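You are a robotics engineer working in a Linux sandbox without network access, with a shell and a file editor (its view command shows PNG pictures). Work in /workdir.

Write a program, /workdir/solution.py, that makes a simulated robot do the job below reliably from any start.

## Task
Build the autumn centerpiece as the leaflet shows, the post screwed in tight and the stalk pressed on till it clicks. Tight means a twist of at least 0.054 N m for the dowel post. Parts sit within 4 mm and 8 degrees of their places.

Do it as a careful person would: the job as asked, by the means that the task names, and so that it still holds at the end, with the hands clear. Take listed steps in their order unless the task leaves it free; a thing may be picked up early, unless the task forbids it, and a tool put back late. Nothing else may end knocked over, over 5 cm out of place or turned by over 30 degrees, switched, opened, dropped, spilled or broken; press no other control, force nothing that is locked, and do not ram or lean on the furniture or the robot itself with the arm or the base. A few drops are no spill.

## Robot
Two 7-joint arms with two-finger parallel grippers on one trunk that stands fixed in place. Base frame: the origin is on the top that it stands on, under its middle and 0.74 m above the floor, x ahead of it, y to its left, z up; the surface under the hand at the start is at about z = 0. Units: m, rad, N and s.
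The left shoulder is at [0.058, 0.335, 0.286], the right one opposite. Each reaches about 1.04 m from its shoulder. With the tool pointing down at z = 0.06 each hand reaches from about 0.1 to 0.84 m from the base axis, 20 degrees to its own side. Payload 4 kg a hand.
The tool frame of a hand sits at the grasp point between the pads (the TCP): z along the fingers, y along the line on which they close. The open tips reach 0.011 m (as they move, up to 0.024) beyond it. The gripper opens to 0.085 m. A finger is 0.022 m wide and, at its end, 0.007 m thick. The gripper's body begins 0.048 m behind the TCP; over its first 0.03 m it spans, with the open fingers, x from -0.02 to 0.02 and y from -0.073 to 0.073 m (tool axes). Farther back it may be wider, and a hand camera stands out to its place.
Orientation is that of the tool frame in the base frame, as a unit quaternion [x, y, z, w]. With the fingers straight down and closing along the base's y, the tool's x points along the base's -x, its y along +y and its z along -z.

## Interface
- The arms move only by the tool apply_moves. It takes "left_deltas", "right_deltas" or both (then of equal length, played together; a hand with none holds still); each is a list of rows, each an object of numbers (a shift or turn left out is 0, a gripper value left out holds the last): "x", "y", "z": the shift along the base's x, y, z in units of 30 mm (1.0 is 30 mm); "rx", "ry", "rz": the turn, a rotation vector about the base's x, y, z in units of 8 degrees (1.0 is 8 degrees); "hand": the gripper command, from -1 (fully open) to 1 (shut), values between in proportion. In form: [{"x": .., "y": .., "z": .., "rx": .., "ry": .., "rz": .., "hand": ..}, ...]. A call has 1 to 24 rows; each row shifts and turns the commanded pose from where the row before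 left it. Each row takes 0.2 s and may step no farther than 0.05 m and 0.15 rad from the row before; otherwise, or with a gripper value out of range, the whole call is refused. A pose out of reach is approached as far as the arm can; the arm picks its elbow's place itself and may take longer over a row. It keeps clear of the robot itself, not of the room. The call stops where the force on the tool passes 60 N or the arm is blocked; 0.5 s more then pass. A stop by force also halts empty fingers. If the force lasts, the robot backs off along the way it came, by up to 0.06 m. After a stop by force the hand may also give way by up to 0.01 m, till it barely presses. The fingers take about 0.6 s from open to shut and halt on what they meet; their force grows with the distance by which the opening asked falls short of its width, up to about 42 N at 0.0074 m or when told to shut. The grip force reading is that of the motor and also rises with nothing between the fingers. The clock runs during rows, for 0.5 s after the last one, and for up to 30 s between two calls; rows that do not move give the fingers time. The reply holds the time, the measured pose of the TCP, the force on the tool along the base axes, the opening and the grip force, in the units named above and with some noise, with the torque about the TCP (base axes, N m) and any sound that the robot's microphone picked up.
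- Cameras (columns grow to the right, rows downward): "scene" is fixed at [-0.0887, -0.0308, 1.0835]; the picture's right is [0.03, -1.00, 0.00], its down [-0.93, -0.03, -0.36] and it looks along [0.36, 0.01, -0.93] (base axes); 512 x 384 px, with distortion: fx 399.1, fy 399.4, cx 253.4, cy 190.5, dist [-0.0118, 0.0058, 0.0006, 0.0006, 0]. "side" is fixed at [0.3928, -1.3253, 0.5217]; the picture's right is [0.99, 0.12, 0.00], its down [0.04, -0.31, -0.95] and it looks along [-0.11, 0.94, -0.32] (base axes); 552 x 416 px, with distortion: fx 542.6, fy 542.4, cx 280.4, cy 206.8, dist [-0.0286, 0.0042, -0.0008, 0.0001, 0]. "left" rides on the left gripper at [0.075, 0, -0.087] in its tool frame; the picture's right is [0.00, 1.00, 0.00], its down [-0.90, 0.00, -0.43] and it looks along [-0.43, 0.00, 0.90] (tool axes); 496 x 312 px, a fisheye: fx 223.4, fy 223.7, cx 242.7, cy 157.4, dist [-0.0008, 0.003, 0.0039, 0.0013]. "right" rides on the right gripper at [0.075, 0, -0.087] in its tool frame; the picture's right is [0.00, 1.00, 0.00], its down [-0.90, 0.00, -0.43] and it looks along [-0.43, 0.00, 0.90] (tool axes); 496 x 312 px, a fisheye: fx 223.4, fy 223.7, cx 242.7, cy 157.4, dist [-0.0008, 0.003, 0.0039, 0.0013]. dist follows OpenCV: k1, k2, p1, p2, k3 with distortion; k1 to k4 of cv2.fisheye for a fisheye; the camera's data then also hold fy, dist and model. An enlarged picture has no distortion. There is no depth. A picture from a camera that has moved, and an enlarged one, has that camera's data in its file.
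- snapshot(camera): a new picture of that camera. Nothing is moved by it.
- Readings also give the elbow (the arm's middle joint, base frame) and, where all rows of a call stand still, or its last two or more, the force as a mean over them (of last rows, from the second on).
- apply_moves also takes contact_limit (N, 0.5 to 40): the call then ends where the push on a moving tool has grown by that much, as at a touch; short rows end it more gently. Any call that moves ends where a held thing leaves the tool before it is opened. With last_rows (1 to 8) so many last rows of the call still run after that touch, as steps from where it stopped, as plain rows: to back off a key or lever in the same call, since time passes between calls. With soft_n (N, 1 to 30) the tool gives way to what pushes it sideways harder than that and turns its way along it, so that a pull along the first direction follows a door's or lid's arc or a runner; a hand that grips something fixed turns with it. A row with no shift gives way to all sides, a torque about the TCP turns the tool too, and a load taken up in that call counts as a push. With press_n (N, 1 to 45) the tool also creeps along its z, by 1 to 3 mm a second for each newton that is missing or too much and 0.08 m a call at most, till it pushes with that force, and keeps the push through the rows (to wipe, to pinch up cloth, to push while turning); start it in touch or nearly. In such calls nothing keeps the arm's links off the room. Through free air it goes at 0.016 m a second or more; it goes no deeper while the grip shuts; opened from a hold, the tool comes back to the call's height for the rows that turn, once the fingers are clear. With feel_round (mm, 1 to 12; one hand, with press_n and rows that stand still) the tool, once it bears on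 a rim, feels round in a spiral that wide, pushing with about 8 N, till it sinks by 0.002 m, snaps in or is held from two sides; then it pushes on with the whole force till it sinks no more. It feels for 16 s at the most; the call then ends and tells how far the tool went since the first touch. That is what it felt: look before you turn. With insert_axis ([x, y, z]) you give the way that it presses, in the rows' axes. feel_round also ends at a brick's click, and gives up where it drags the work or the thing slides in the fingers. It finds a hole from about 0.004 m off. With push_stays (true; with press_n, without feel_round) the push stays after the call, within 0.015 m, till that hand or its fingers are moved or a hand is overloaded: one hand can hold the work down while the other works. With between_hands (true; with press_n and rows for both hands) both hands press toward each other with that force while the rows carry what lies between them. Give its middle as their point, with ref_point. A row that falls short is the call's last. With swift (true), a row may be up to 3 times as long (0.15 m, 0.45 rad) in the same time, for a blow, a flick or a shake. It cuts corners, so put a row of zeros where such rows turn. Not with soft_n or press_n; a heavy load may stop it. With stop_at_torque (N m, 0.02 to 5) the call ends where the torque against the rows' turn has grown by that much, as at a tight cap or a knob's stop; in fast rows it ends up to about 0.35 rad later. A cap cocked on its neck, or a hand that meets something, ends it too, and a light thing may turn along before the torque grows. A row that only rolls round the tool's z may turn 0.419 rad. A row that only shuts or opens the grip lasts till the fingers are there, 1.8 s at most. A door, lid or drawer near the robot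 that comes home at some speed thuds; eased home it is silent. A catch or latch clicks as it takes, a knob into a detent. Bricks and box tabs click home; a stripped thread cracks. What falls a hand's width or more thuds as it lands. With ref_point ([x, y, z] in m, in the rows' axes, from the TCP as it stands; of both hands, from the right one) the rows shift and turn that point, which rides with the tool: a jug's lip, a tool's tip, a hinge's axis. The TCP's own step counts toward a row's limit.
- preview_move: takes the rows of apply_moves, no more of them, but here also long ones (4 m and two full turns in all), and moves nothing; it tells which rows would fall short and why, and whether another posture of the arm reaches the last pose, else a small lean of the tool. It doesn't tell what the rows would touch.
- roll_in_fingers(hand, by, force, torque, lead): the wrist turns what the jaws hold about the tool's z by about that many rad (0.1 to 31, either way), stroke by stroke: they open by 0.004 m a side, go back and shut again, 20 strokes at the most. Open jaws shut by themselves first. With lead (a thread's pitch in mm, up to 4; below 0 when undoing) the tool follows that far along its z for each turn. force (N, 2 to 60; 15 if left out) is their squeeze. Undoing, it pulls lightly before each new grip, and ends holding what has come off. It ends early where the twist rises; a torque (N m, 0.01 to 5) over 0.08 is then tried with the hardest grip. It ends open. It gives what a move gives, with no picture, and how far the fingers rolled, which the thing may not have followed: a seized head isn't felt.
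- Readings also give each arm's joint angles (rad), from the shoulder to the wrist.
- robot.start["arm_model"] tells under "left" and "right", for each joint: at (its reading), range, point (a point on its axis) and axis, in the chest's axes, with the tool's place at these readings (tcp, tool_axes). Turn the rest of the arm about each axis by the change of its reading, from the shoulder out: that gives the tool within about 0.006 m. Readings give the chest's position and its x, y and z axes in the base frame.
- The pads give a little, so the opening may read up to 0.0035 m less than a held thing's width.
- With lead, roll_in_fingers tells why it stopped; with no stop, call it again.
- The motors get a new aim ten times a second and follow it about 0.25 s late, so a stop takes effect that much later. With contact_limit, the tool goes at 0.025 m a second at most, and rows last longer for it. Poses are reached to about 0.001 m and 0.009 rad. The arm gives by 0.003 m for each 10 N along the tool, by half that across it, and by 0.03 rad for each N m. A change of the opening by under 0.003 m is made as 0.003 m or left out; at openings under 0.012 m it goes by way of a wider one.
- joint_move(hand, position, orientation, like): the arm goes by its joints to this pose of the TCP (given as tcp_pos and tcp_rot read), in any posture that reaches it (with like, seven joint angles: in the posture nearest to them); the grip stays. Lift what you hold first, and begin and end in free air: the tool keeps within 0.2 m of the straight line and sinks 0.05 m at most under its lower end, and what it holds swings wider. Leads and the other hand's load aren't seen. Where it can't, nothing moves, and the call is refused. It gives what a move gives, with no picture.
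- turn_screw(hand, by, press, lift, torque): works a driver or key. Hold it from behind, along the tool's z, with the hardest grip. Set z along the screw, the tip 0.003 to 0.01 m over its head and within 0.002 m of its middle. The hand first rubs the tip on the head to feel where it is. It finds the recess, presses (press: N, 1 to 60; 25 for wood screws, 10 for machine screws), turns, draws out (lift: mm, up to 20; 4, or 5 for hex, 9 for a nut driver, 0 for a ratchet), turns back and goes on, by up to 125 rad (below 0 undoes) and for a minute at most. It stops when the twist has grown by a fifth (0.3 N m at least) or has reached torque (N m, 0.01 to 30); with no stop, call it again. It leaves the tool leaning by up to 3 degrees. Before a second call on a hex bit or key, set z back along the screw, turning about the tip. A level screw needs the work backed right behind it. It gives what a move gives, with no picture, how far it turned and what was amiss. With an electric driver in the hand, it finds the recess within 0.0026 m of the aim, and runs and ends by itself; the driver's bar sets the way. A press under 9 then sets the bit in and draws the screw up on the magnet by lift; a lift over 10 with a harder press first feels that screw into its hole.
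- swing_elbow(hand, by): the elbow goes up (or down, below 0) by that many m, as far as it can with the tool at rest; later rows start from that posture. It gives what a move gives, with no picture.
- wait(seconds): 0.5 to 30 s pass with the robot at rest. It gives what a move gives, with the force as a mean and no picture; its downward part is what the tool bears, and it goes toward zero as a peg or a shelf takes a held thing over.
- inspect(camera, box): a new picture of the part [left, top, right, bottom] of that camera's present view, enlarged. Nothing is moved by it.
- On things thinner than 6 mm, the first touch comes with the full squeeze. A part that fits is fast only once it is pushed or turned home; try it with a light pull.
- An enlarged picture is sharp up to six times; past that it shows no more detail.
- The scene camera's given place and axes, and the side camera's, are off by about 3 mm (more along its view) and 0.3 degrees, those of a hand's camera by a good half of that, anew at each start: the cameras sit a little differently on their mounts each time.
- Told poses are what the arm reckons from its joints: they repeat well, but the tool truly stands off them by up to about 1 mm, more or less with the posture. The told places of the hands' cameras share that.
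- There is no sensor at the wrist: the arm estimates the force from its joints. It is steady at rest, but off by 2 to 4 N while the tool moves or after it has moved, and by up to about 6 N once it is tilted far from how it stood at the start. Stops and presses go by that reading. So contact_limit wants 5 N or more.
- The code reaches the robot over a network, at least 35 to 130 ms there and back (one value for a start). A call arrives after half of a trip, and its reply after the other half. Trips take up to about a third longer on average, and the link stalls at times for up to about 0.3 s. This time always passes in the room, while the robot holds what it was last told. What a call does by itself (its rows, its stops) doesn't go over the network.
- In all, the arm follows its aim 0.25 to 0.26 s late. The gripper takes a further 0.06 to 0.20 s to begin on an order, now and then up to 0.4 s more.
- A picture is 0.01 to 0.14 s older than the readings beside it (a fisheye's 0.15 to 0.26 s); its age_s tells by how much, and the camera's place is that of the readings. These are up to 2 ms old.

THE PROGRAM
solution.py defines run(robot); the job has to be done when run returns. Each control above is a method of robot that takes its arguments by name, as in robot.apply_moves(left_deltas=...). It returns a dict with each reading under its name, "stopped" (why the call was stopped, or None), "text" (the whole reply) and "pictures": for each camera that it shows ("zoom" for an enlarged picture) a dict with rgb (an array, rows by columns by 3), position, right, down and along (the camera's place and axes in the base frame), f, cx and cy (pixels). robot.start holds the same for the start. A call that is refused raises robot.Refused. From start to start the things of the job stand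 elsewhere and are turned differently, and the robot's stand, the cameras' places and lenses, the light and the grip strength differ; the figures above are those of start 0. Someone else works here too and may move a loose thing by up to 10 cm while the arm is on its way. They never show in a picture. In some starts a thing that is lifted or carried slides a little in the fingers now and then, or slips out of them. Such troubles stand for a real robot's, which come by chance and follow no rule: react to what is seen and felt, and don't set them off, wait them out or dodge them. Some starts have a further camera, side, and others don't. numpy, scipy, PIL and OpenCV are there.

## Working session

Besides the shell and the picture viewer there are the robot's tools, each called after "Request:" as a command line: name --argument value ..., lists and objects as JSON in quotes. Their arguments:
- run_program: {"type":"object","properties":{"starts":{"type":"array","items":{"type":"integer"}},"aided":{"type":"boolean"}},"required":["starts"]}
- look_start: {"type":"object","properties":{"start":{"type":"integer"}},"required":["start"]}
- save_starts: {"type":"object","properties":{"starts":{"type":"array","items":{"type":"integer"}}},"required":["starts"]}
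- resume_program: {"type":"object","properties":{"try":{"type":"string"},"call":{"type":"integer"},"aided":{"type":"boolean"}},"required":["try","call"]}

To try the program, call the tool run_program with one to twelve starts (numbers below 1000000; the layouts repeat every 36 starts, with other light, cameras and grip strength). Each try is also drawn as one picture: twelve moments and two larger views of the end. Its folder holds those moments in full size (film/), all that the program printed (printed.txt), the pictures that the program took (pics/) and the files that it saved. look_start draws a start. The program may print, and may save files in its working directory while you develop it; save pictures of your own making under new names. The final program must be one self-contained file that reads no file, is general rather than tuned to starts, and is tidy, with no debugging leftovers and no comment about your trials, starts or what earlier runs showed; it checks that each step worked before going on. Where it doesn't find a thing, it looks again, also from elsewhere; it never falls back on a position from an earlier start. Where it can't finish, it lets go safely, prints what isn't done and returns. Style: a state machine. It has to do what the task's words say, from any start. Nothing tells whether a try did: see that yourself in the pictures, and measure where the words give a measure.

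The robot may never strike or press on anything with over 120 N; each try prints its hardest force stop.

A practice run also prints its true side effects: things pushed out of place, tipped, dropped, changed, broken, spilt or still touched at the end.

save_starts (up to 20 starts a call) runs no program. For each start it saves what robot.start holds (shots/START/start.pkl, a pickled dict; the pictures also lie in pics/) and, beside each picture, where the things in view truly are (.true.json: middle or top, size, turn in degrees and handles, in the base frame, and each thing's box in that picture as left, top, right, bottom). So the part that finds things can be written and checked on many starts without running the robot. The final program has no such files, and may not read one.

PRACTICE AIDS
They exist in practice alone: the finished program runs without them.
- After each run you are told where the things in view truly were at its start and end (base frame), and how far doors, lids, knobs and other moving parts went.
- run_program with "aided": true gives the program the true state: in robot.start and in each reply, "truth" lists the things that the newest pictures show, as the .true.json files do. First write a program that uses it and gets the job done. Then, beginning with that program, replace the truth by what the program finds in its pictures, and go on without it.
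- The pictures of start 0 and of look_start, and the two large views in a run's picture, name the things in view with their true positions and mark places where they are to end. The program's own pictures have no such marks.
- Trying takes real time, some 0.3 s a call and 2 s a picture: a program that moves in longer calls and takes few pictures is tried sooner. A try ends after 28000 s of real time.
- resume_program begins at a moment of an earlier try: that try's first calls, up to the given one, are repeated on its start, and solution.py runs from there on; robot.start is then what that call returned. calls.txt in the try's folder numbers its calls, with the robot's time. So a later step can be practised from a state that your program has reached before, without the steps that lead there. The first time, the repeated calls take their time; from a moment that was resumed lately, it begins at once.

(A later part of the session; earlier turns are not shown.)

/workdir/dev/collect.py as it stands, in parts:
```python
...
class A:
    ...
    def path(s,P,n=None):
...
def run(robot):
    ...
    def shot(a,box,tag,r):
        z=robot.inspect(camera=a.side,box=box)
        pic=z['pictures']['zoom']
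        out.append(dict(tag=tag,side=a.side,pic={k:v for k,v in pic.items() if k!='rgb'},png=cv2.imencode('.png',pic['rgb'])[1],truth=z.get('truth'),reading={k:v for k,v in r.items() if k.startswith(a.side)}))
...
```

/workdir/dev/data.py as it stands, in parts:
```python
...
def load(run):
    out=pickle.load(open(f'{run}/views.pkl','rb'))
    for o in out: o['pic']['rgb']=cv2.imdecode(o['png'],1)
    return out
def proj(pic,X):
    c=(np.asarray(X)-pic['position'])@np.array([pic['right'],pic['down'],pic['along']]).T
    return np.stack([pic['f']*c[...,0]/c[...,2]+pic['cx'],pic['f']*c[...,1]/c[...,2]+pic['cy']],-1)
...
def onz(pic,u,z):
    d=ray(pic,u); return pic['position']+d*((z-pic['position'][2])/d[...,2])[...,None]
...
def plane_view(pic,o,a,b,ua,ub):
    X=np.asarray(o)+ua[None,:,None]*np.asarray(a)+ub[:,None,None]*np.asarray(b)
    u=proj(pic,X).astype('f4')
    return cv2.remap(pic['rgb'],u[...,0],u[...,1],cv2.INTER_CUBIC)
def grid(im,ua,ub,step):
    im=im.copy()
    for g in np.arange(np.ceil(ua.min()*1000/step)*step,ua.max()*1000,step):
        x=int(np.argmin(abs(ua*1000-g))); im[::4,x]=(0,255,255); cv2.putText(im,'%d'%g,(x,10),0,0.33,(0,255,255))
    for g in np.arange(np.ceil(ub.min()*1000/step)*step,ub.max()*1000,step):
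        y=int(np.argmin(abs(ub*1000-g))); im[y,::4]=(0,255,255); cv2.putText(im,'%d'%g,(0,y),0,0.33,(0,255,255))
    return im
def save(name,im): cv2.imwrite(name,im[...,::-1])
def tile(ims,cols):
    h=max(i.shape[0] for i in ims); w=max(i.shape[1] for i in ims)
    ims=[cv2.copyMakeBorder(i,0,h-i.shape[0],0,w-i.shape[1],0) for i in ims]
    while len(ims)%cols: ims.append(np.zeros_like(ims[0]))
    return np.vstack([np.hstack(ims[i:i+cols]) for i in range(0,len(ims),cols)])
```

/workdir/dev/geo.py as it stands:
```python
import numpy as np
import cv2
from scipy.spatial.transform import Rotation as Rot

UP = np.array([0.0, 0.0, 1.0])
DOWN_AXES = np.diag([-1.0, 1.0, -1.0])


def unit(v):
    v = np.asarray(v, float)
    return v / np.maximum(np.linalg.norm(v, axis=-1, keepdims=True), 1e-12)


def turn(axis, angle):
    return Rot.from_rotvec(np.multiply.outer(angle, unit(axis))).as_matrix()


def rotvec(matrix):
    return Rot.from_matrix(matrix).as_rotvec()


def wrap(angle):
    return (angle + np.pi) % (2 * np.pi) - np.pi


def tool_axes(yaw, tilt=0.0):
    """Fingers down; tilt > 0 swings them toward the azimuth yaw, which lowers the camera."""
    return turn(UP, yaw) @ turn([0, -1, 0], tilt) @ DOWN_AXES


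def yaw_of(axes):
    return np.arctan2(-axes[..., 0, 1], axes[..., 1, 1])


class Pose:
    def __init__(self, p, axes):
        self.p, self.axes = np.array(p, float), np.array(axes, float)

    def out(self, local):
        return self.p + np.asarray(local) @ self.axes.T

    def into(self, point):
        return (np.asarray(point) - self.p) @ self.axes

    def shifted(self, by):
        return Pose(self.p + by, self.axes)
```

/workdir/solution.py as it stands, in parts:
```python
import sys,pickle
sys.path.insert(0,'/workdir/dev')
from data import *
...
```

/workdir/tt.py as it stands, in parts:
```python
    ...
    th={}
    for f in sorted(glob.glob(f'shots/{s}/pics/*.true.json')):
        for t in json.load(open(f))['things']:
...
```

Request:
run_program --starts '[12]' --aided true

```text
start 12: the program ran to its end; ended at 1 s after 15 calls; force stops 0; side effects: none; picture: runs/009_start12/film.png
truly, at the start (base frame, m): centerpiece plank middle [0.25, -0.111, 0.016], turned 160.0 degrees; large wooden leaf middle [0.295, 0.141, 0.021], turned -90.0 degrees; orange wooden pumpkin middle [0.075, 0.073, 0.021], turned 175.0 degrees; small wooden leaf middle [0.297, -0.371, 0.021], turned -90.0 degrees; lilac wooden pumpkin middle [0.165, -0.326, 0.027], turned 57.0 degrees; cream wooden pumpkin middle [0.371, 0.079, 0.023], turned -14.0 degrees; candle holder middle [0.201, 0.145, 0.025], turned 145.0 degrees; dinner candle middle [0.395, 0.252, 0.063], turned -90.0 degrees; pegged pine cone middle [0.34, 0.278, 0.044], turned -143.0 degrees; candle holder middle [0.277, -0.513, 0.025], turned -176.0 degrees; dinner candle middle [0.395, -0.48, 0.063], turned -90.0 degrees; pegged pine cone middle [0.603, -0.408, 0.021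], turned 85.0 degrees; red silk dahlia middle [0.096, 0.158, 0.031], turned 55.0 degrees; yellow silk dahlia middle [0.069, -0.427, 0.031], turned 72.0 degrees; pink silk dahlia middle [0.162, -0.506, 0.04], turned -21.0 degrees; dowel post middle [0.395, 0.18, 0.078], turned -90.0 degrees
truly, at the end (base frame, m): centerpiece plank middle [0.25, -0.111, 0.016], turned 160.0 degrees; large wooden leaf middle [0.295, 0.141, 0.021], turned -90.0 degrees; orange wooden pumpkin middle [0.075, 0.073, 0.021], turned 175.0 degrees; small wooden leaf middle [0.297, -0.371, 0.021], turned -90.0 degrees; lilac wooden pumpkin middle [0.165, -0.326, 0.027], turned 57.0 degrees; cream wooden pumpkin middle [0.371, 0.079, 0.023], turned -14.0 degrees; candle holder middle [0.201, 0.145, 0.025], turned 145.0 degrees; dinner candle middle [0.395, 0.252, 0.063], turned -90.0 degrees; pegged pine cone middle [0.34, 0.278, 0.044], turned -143.0 degrees; candle holder middle [0.277, -0.513, 0.025], turned -176.0 degrees; dinner candle middle [0.395, -0.48, 0.063], turned -90.0 degrees; pegged pine cone middle [0.603, -0.408, 0.021], turned 85.0 degrees; red silk dahlia middle [0.096, 0.158, 0.031], turned 55.0 degrees; yellow silk dahlia middle [0.069, -0.427, 0.031], turned 72.0 degrees; pink silk dahlia middle [0.162, -0.506, 0.04], turned -21.0 degrees; dowel post middle [0.395, 0.18, 0.078], turned -90.0 degrees
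```

```bash
cd /workdir; cat > /tmp/a.py <<'E'
import sys; sys.path.insert(0,'/workdir/dev')
from data import *
ims=[]
for o in load('runs/009_start12'):
    t=o['tag']; pic=o['pic']; c=np.array(t['centre'])
    if any(k in t['name'] for k in ('red silk','large wooden')): continue
    if t['name']=='dinner candle' and c[1]>0: continue
    d=unit(c-pic['position']); a=unit(np.cross(d,UP)); b=np.cross(d,a)
    H=0.045 if t['size'][2]<0.1 else 0.08
    ua=np.linspace(-H,H,400); ub=np.linspace(-H,H,400)
    im=plane_view(pic,c,a,b,ua,ub); im=(255*(im/255.)**0.7).astype('u1'); im=grid(im,ua,ub,10 if H<0.05 else 20)
    cv2.putText(im,'%s el %.0f'%(t['name'],np.degrees(np.arcsin(-d[2]))),(20,390),0,0.5,(255,255,255))
    ims.append(im)
save('m.png',tile(ims,4))
E
python3 /tmp/a.py
```

```text
(no output)
```

View /workdir/m.png

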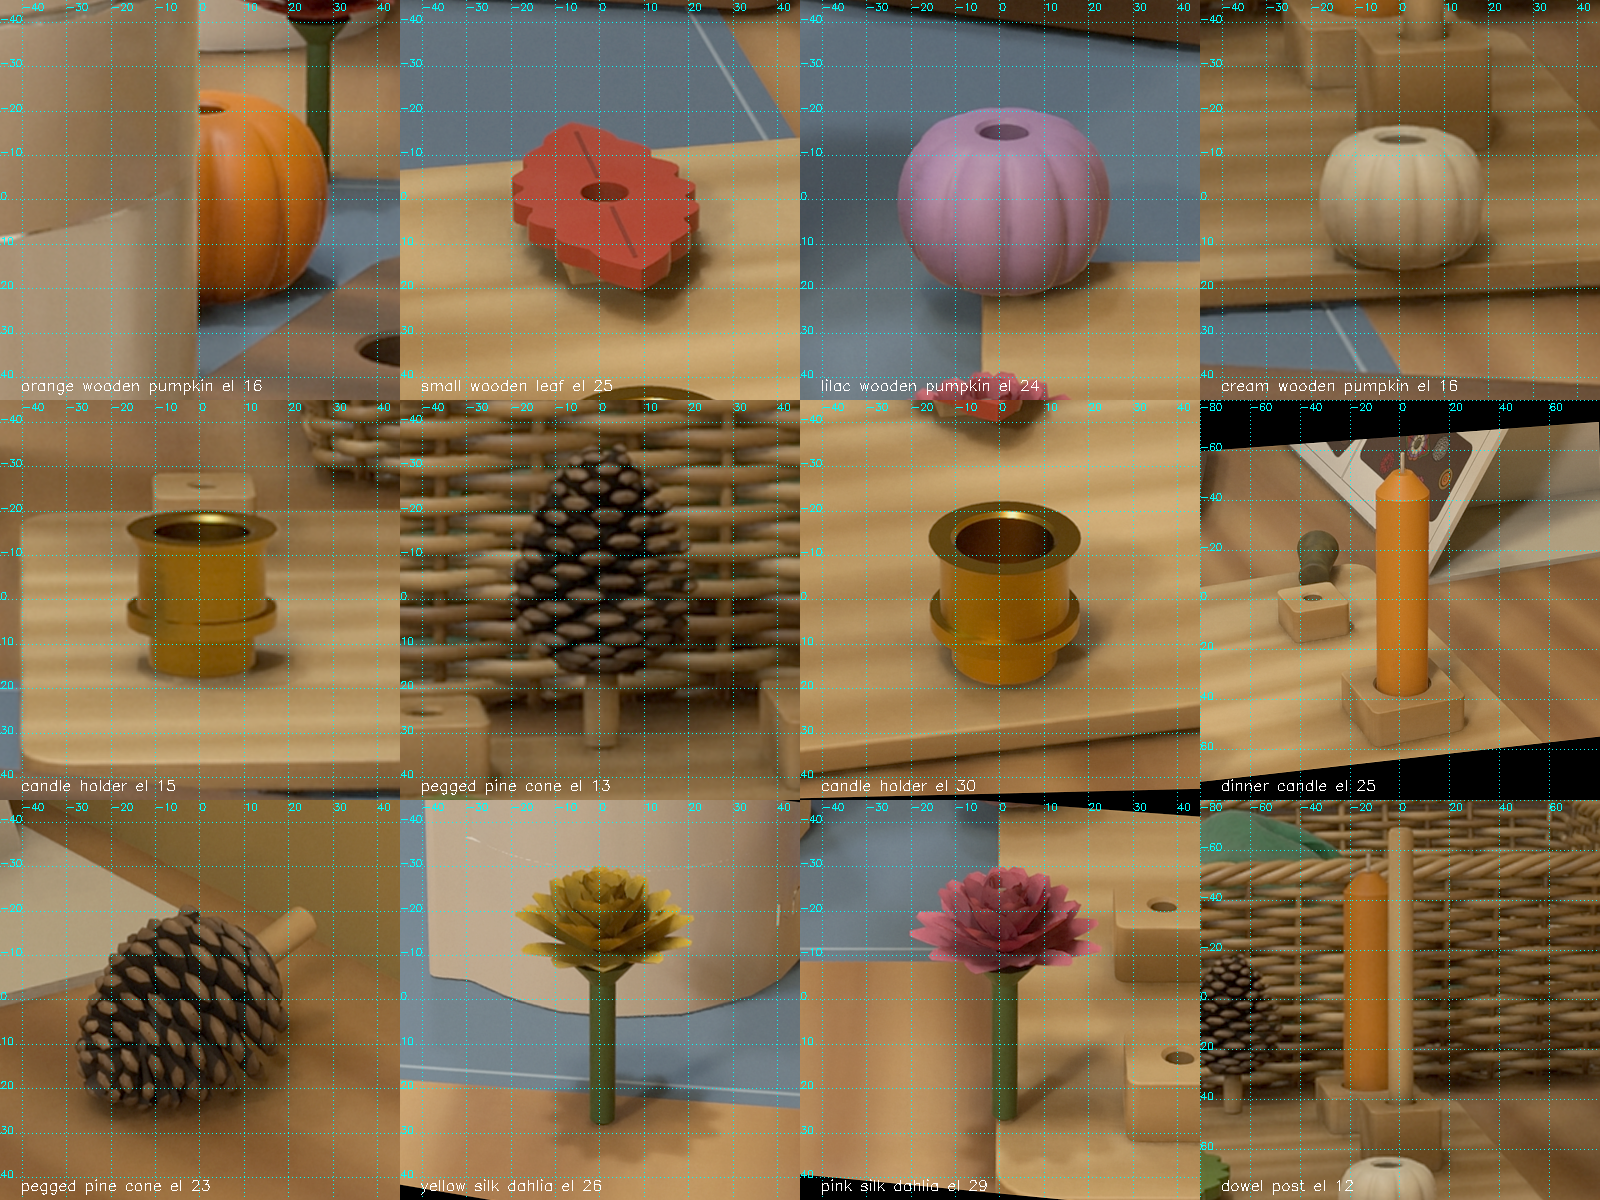

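```bash
cd /workdir; cat > /tmp/a.py <<'E'
import sys; sys.path.insert(0,'/workdir/dev')
from data import *
np.set_printoptions(precision=2,suppress=True,linewidth=200)
import collections
S=collections.defaultdict(list)
def lin(x): return np.log(x.astype('f4')+4)
for run in sorted(glob.glob('runs/008*')):
    V=load(run); th={}
    for o in V:
        for t in o['truth']: th[(t['name'],tuple(t['centre']))]=t
    post=[t for t in th.values() if 'post' in t['name']][0]['centre']; off=np.array([post[0]-.445,post[1]-.28,0])
    pts=[(t['name'],np.array(t['centre'])+[0,0,0.3*t['size'][2]],min(t['size'][:2])*0.33) for t in th.values()]
    pts+=[('tray',off+[0.3,0.2,0.009],0.01),('tray',off+[0.4,-0.24,0.009],0.01),('table',off+[0.46,0.1,0],0.02),('table',off+[0.46,-0.1,0],0.02),('table',off+[0.3,-0.5,0],0.02),('mat',off+[0.15,0.1,0],0.02),('mat',off+[0.15,-0.13,0],0.02),('paper',off+[0.522,0,0.012],0.003),('paper',off+[0.522,-0.3,0.012],0.003)]
    for o in V:
        if o['tag']!='survey': continue
        pic=o['pic']
        for n,X,r in pts:
            u=proj(pic,X); rp=r*pic['f']/np.linalg.norm(X-pic['position'])
            if (u<15).any() or (u>480).any(): continue
            m=np.zeros((496,496),'u1'); cv2.circle(m,tuple(int(a) for a in u),max(1,int(rp)),1,-1)
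            px=pic['rgb'][m>0]; l=lin(px); f=np.c_[l[:,0]-l[:,1],l[:,2]-l[:,1],l[:,1]]
            S[n].append((run[-2:],o['side'][0],np.median(f,0)))
for n,v in S.items():
    a=np.array([x[2] for x in v]); print(f'{n:24s}',len(a),'med',np.median(a,0),'p10',np.percentile(a,10,0),'p90',np.percentile(a,90,0))
for n in ('tray','mat','paper'):
    d=collections.defaultdict(list)
    for r,s,f in S[n]: d[r+s].append(f)
    print(n,' '.join(f'{k}{np.median(v,0)}' for k,v in d.items()))
E
python3 /tmp/a.py
```

```text
cream wooden pumpkin     17 med [ 0.12 -0.2   5.19] p10 [ 0.05 -0.28  4.91] p90 [ 0.17 -0.17  5.32]
dinner candle            26 med [ 0.61 -1.17  4.66] p10 [ 0.54 -1.31  4.18] p90 [ 0.67 -1.09  4.88]
pegged pine cone         22 med [ 0.3  -0.3   3.74] p10 [ 0.25 -0.38  3.44] p90 [ 0.36 -0.24  4.11]
candle holder            25 med [ 0.33 -1.1   4.86] p10 [ 0.01 -1.69  4.21] p90 [ 0.57 -0.26  5.5 ]
red silk dahlia          12 med [ 1.1  -0.19  2.94] p10 [ 1.07 -0.22  2.5 ] p90 [ 1.22 -0.13  3.25]
centerpiece plank        17 med [ 0.28 -0.22  4.55] p10 [ 0.21 -0.27  4.37] p90 [ 0.31 -0.18  4.7 ]
lilac wooden pumpkin     9 med [0.26 0.28 4.9 ] p10 [0.23 0.22 4.29] p90 [0.32 0.31 5.13]
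mat                      32 med [-0.15  0.14  4.59] p10 [-0.22  0.07  4.32] p90 [-0.07  0.19  4.72]
small wooden leaf        16 med [ 0.79 -0.17  4.48] p10 [ 0.61 -0.23  4.25] p90 [ 0.91 -0.09  4.85]
tray                     35 med [ 0.23 -0.39  5.05] p10 [ 0.2  -0.45  4.96] p90 [ 0.28 -0.34  5.21]
table                    51 med [ 0.37 -0.45  4.68] p10 [ 0.3  -0.52  4.48] p90 [ 0.42 -0.32  4.95]
paper                    28 med [ 0.33 -0.45  4.65] p10 [ 0.13 -0.61  4.02] p90 [ 0.45 -0.16  5.19]
large wooden leaf        13 med [-0.15 -0.55  4.85] p10 [-0.21 -0.67  4.66] p90 [-0.12 -0.45  4.99]
dowel post               7 med [ 0.28 -0.5   4.97] p10 [ 0.22 -0.56  4.79] p90 [ 0.32 -0.43  5.01]
orange wooden pumpkin    14 med [ 0.54 -0.61  4.87] p10 [ 0.48 -0.74  4.85] p90 [ 0.6  -0.51  5.02]
yellow silk dahlia       9 med [ 0.4  -1.32  3.64] p10 [ 0.36 -1.43  3.42] p90 [ 0.44 -1.25  4.24]
pink silk dahlia         7 med [0.95 0.12 3.58] p10 [0.85 0.03 3.43] p90 [0.97 0.14 3.75]
tray t0r[ 0.29 -0.45  5.04] t0l[ 0.26 -0.38  4.92] 12r[ 0.21 -0.45  5.04] 12l[ 0.23 -0.39  5.1 ] 18r[ 0.22 -0.38  5.18] 18l[ 0.15 -0.28  5.04] 20r[ 0.26 -0.41  5.09] 20l[ 0.23 -0.34  5.02] t5l[ 0.24 -0.39  5.03] t5r[ 0.37 -0.61  4.98] t7l[ 0.23 -0.38  5.16] t7r[ 0.27 -0.45  4.88]
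mat t0r[-0.04  0.07  4.17] t0l[-0.11  0.11  4.44] 12r[-0.23  0.17  4.43] 12l[-0.15  0.11  4.71] 18r[-0.19  0.17  4.65] 18l[-0.24  0.2   4.64] 20r[-0.13  0.12  4.6 ] 20l[-0.15  0.16  4.71] t5r[-0.09  0.12  4.45] t5l[-0.16  0.17  4.65] t7l[-0.12  0.11  4.73] t7r[-0.16  0.17  4.48]
paper t0r[ 0.16 -0.17  5.03] t0l[ 0.14 -0.15  5.09] 12r[ 0.31 -0.48  4.74] 12l[ 0.13 -0.18  5.26] 18r[ 0.34 -0.46  4.41] 18l[ 0.06 -0.09  4.67] 20r[ 0.39 -0.55  4.23] 20l[ 0.31 -0.22  3.93] t5r[ 0.47 -0.56  4.69] t5l[ 0.13 -0.18  5.26] t7r[ 0.39 -0.55  4.56] t7l[ 0.29 -0.25  4.06]
```

```bash
cd /workdir; cat > /tmp/a.py <<'E'
import sys; sys.path.insert(0,'/workdir/dev')
from data import *
import json
ims=[]
for s in range(24):
    d=pickle.load(open(f'shots/{s}/start.pkl','rb')); pic=d['pictures']['scene']
    th=[t for f in glob.glob(f'shots/{s}/pics/*.true.json') for t in json.load(open(f))['things']]
    post=[t for t in th if 'post' in t['name']][0]['centre']; off=np.array([post[0]-.445,post[1]-.28,0])
    ua=np.arange(0.8,-0.8,-0.0034); ub=np.arange(0.8,-0.1,-0.0034)
    im=plane_view(pic,off+[0,0,0.02],[0,1,0],[1,0,0],ua,ub)
    def L(*P):
        q=[]
        for X in P:
            X=np.array(X)+off; c=pic['position']; Y=c+(X-c)*(0.02-c[2])/(X[2]-c[2])-off
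            q.append([(0.8-Y[1])/0.0034,(0.8-Y[0])/0.0034])
        cv2.polylines(im,[np.int32(np.round(q))],False,(0,255,255),1)
    L((0.69,0.07,0.245),(0.517,0.07,0),(0.517,-0.353,0),(0.69,-0.353,0.245)); L((0.27,0.7,0.1),(0.27,0.425,0.1),(0.62,0.425,0.1))
    cv2.putText(im,str(s),(5,20),0,0.7,(0,255,255),2); ims.append(im)
save('m.png',tile(ims,4))
E
python3 /tmp/a.py
```

```text
(no output)
```

View /workdir/m.png

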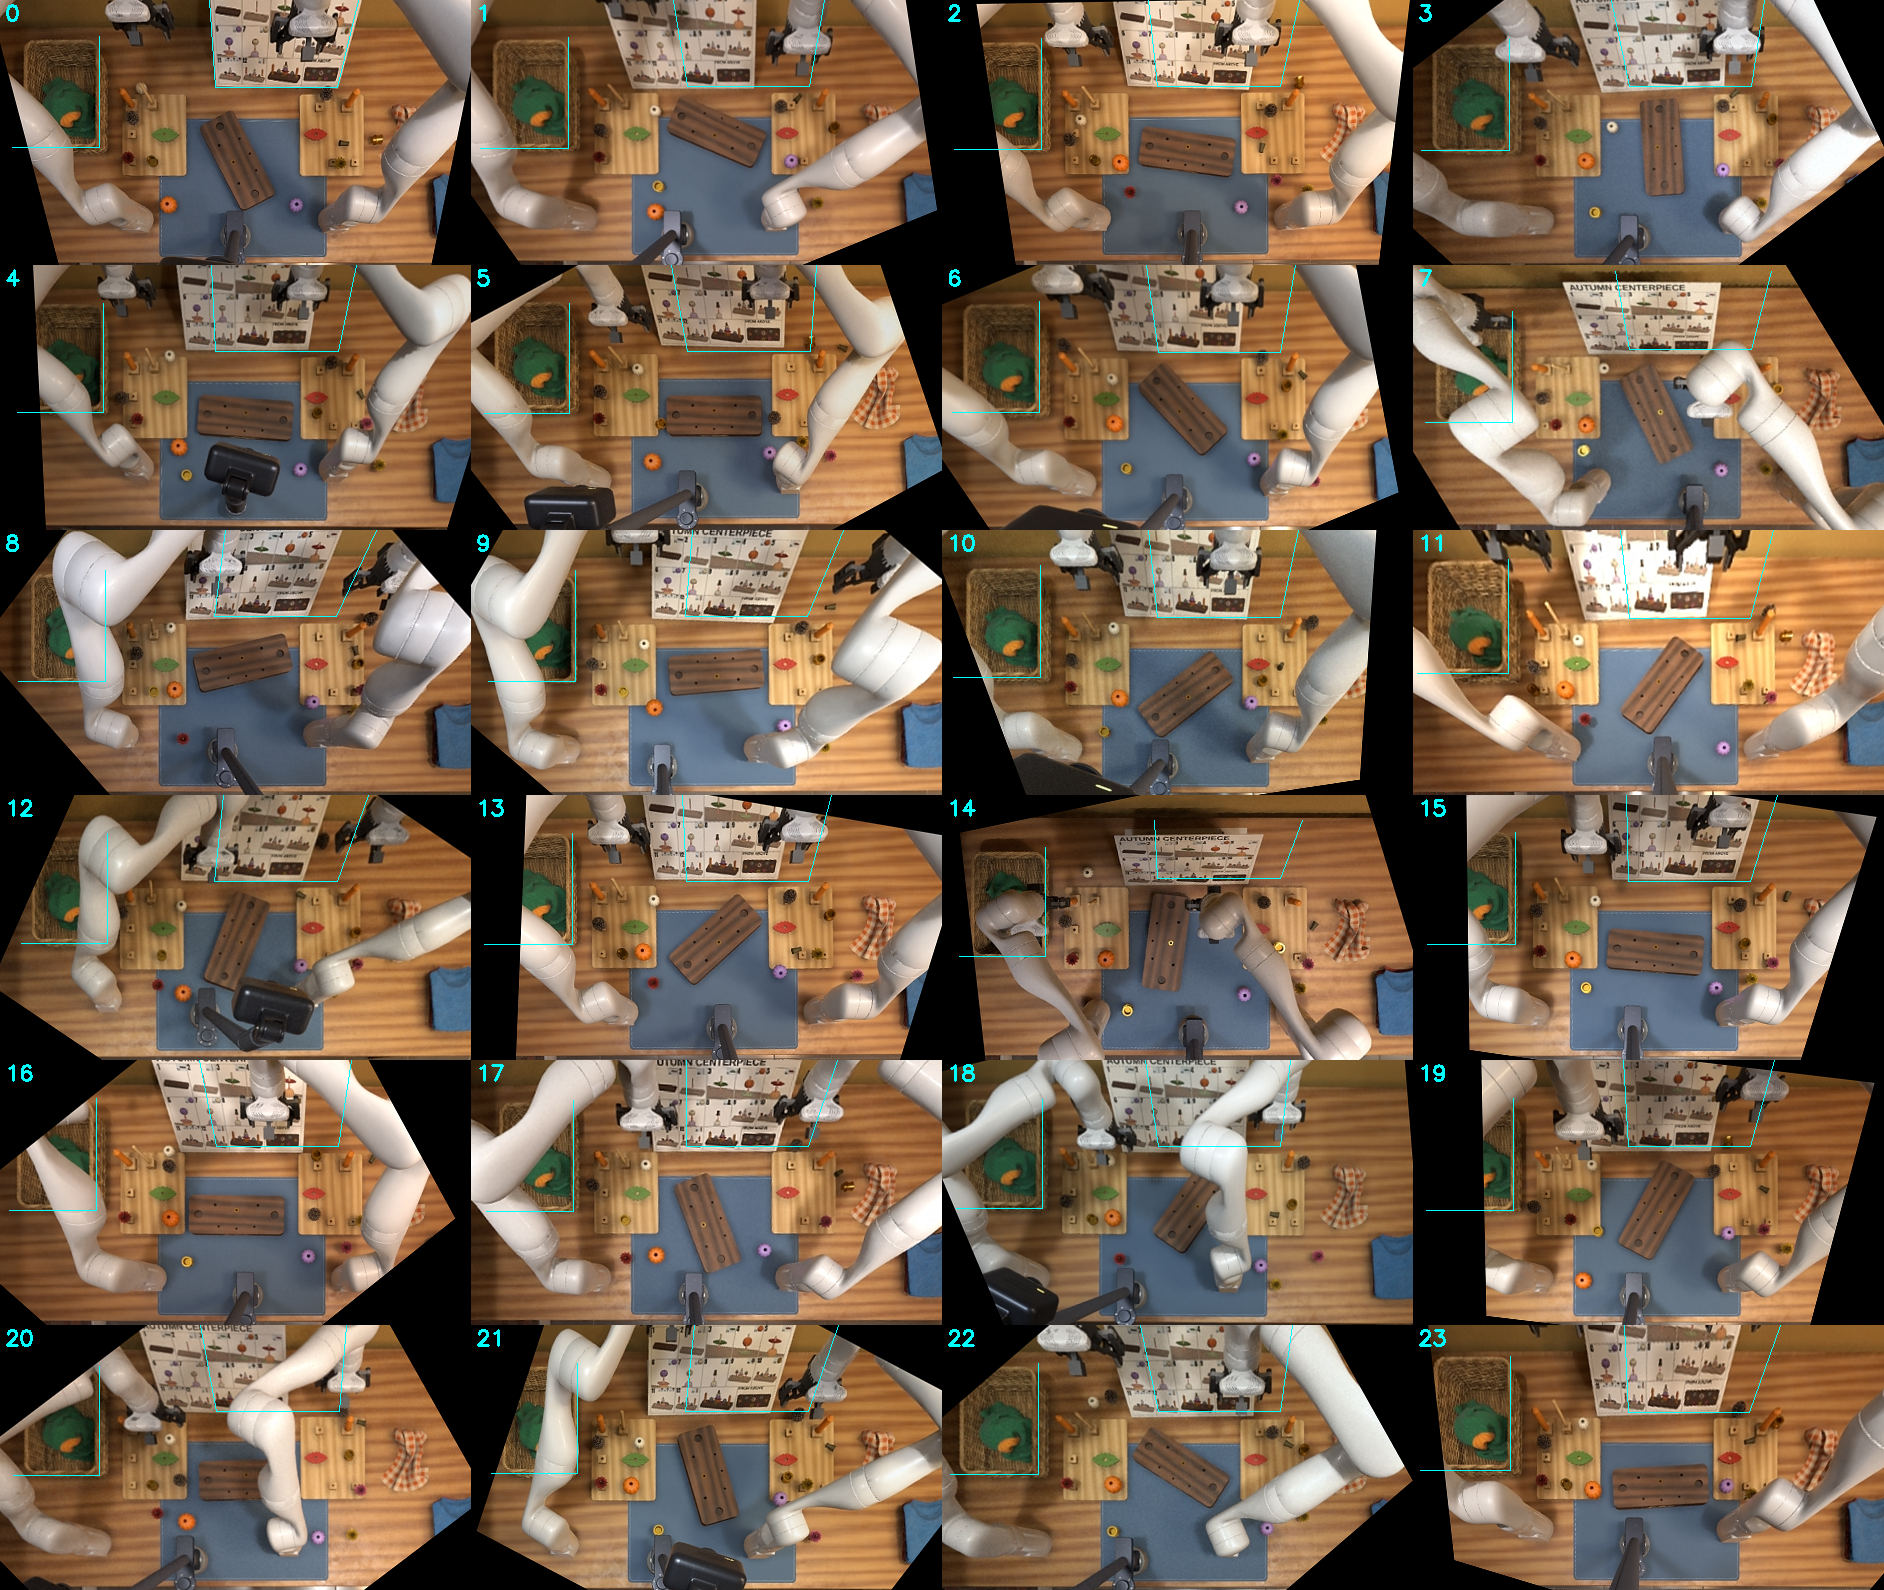

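```bash
cd /workdir; mkdir -p src; cp dev/geo.py src/a_geo.py; cat > /tmp/a.py <<'E'
import sys; sys.path.insert(0,'/workdir/dev')
from data import *
import json
def ld(run,n):
    p={k:(np.array(v) if isinstance(v,list) else v) for k,v in json.load(open(f'runs/{run}/pics/{n}.json')).items()}; p['rgb']=cv2.imread(f'runs/{run}/pics/{n}.png')[...,::-1].copy(); return p
p=ld('005_start0','003_zoom')
a=np.radians(28); ex=np.array([np.cos(a),np.sin(a),0]); ey=np.array([-np.sin(a),np.cos(a),0]); c=np.array([0.257,-0.006,0.031])
H=np.array([(194,157),(247,192.5),(191,235),(263.5,262),(212,288.5),(307.5,314.5),(243.5,335),(303.5,372)])
X=onz(p,H,0.031)-c; print(np.round(np.c_[X@ex,X@ey]*1000,1))
ua=np.arange(-0.17,0.17,0.0003); ub=np.arange(0.075,-0.075,-0.0003)
im1=grid(plane_view(p,c,ex,ey,ua,ub),ua,ub,20)
p=ld('005_start0','010_zoom'); c=onz(p,[252,270],0.023)
ua=np.arange(-0.045,0.045,0.0001); ub=np.arange(0.025,-0.025,-0.0001)
im=plane_view(p,c,[0,1,0],[-1,0,0],ua,ub); f=np.log(im+4.); m=(f[...,0]-f[...,1]>0.5)
for x in range(0,40,1):
    col=m[:,450+x*10]; r=np.flatnonzero(col); print(x,round((r[-1]-r[0]+1)/20,1) if len(r) else 0,end='; ')
print('hole',(~m[180:320,380:520]).sum()**.5/10*1.128)
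p=ld('005_start0','014_zoom'); c=onz(p,[262,245],0.018); ua=np.arange(-0.025,0.025,0.0001); ub=np.arange(0.02,-0.02,-0.0001)
im3=grid(plane_view(p,c,[0,1,0],[-1,0,0],ua,ub),ua,ub,5)
p=ld('005_start0','017_zoom'); c=onz(p,[262,262],0.017)
im4=grid(plane_view(p,c,[0,1,0],[-1,0,0],ua,ub),ua,ub,5)
p=ld('005_start0','007_zoom'); c=onz(p,[312.5,228],0.031); ua=np.arange(-0.01,0.01,0.00005)
im5=grid(plane_view(p,c,[0,1,0],[-1,0,0],ua,ua),ua,ua,2); c=onz(p,[67,358],0.031)
im6=grid(plane_view(p,c,[0,1,0],[-1,0,0],ua,ua),ua,ua,2)
save('m.png',tile([im1,np.hstack([im3,im4,im5[:400],im6[:400]])],1))
E
python3 /tmp/a.py
```

```text
[[-1.279e+02  3.300e+00]
 [-7.150e+01  3.500e+01]
 [-6.020e+01 -3.710e+01]
 [-1.000e-01  1.730e+01]
 [-6.000e-01 -4.420e+01]
 [ 7.160e+01  3.340e+01]
 [ 5.950e+01 -3.790e+01]
 [ 1.263e+02  1.100e+00]]
0 20.9; 1 20.6; 2 20.3; 3 19.8; 4 19.2; 5 18.4; 6 18.0; 7 18.3; 8 18.8; 9 19.2; 10 19.4; 11 19.2; 12 19.0; 13 18.4; 14 17.5; 15 16.6; 16 15.6; 17 15.1; 18 14.7; 19 14.8; 20 15.0; 21 15.0; 22 14.8; 23 14.2; 24 13.5; 25 12.6; 26 11.6; 27 10.5; 28 9.4; 29 8.8; 30 8.6; 31 8.3; 32 7.8; 33 7.2; 34 6.4; 35 5.5; 36 4.4; 37 3.4; 38 2.2; 39 0.8; hole 10.231898920532787
```

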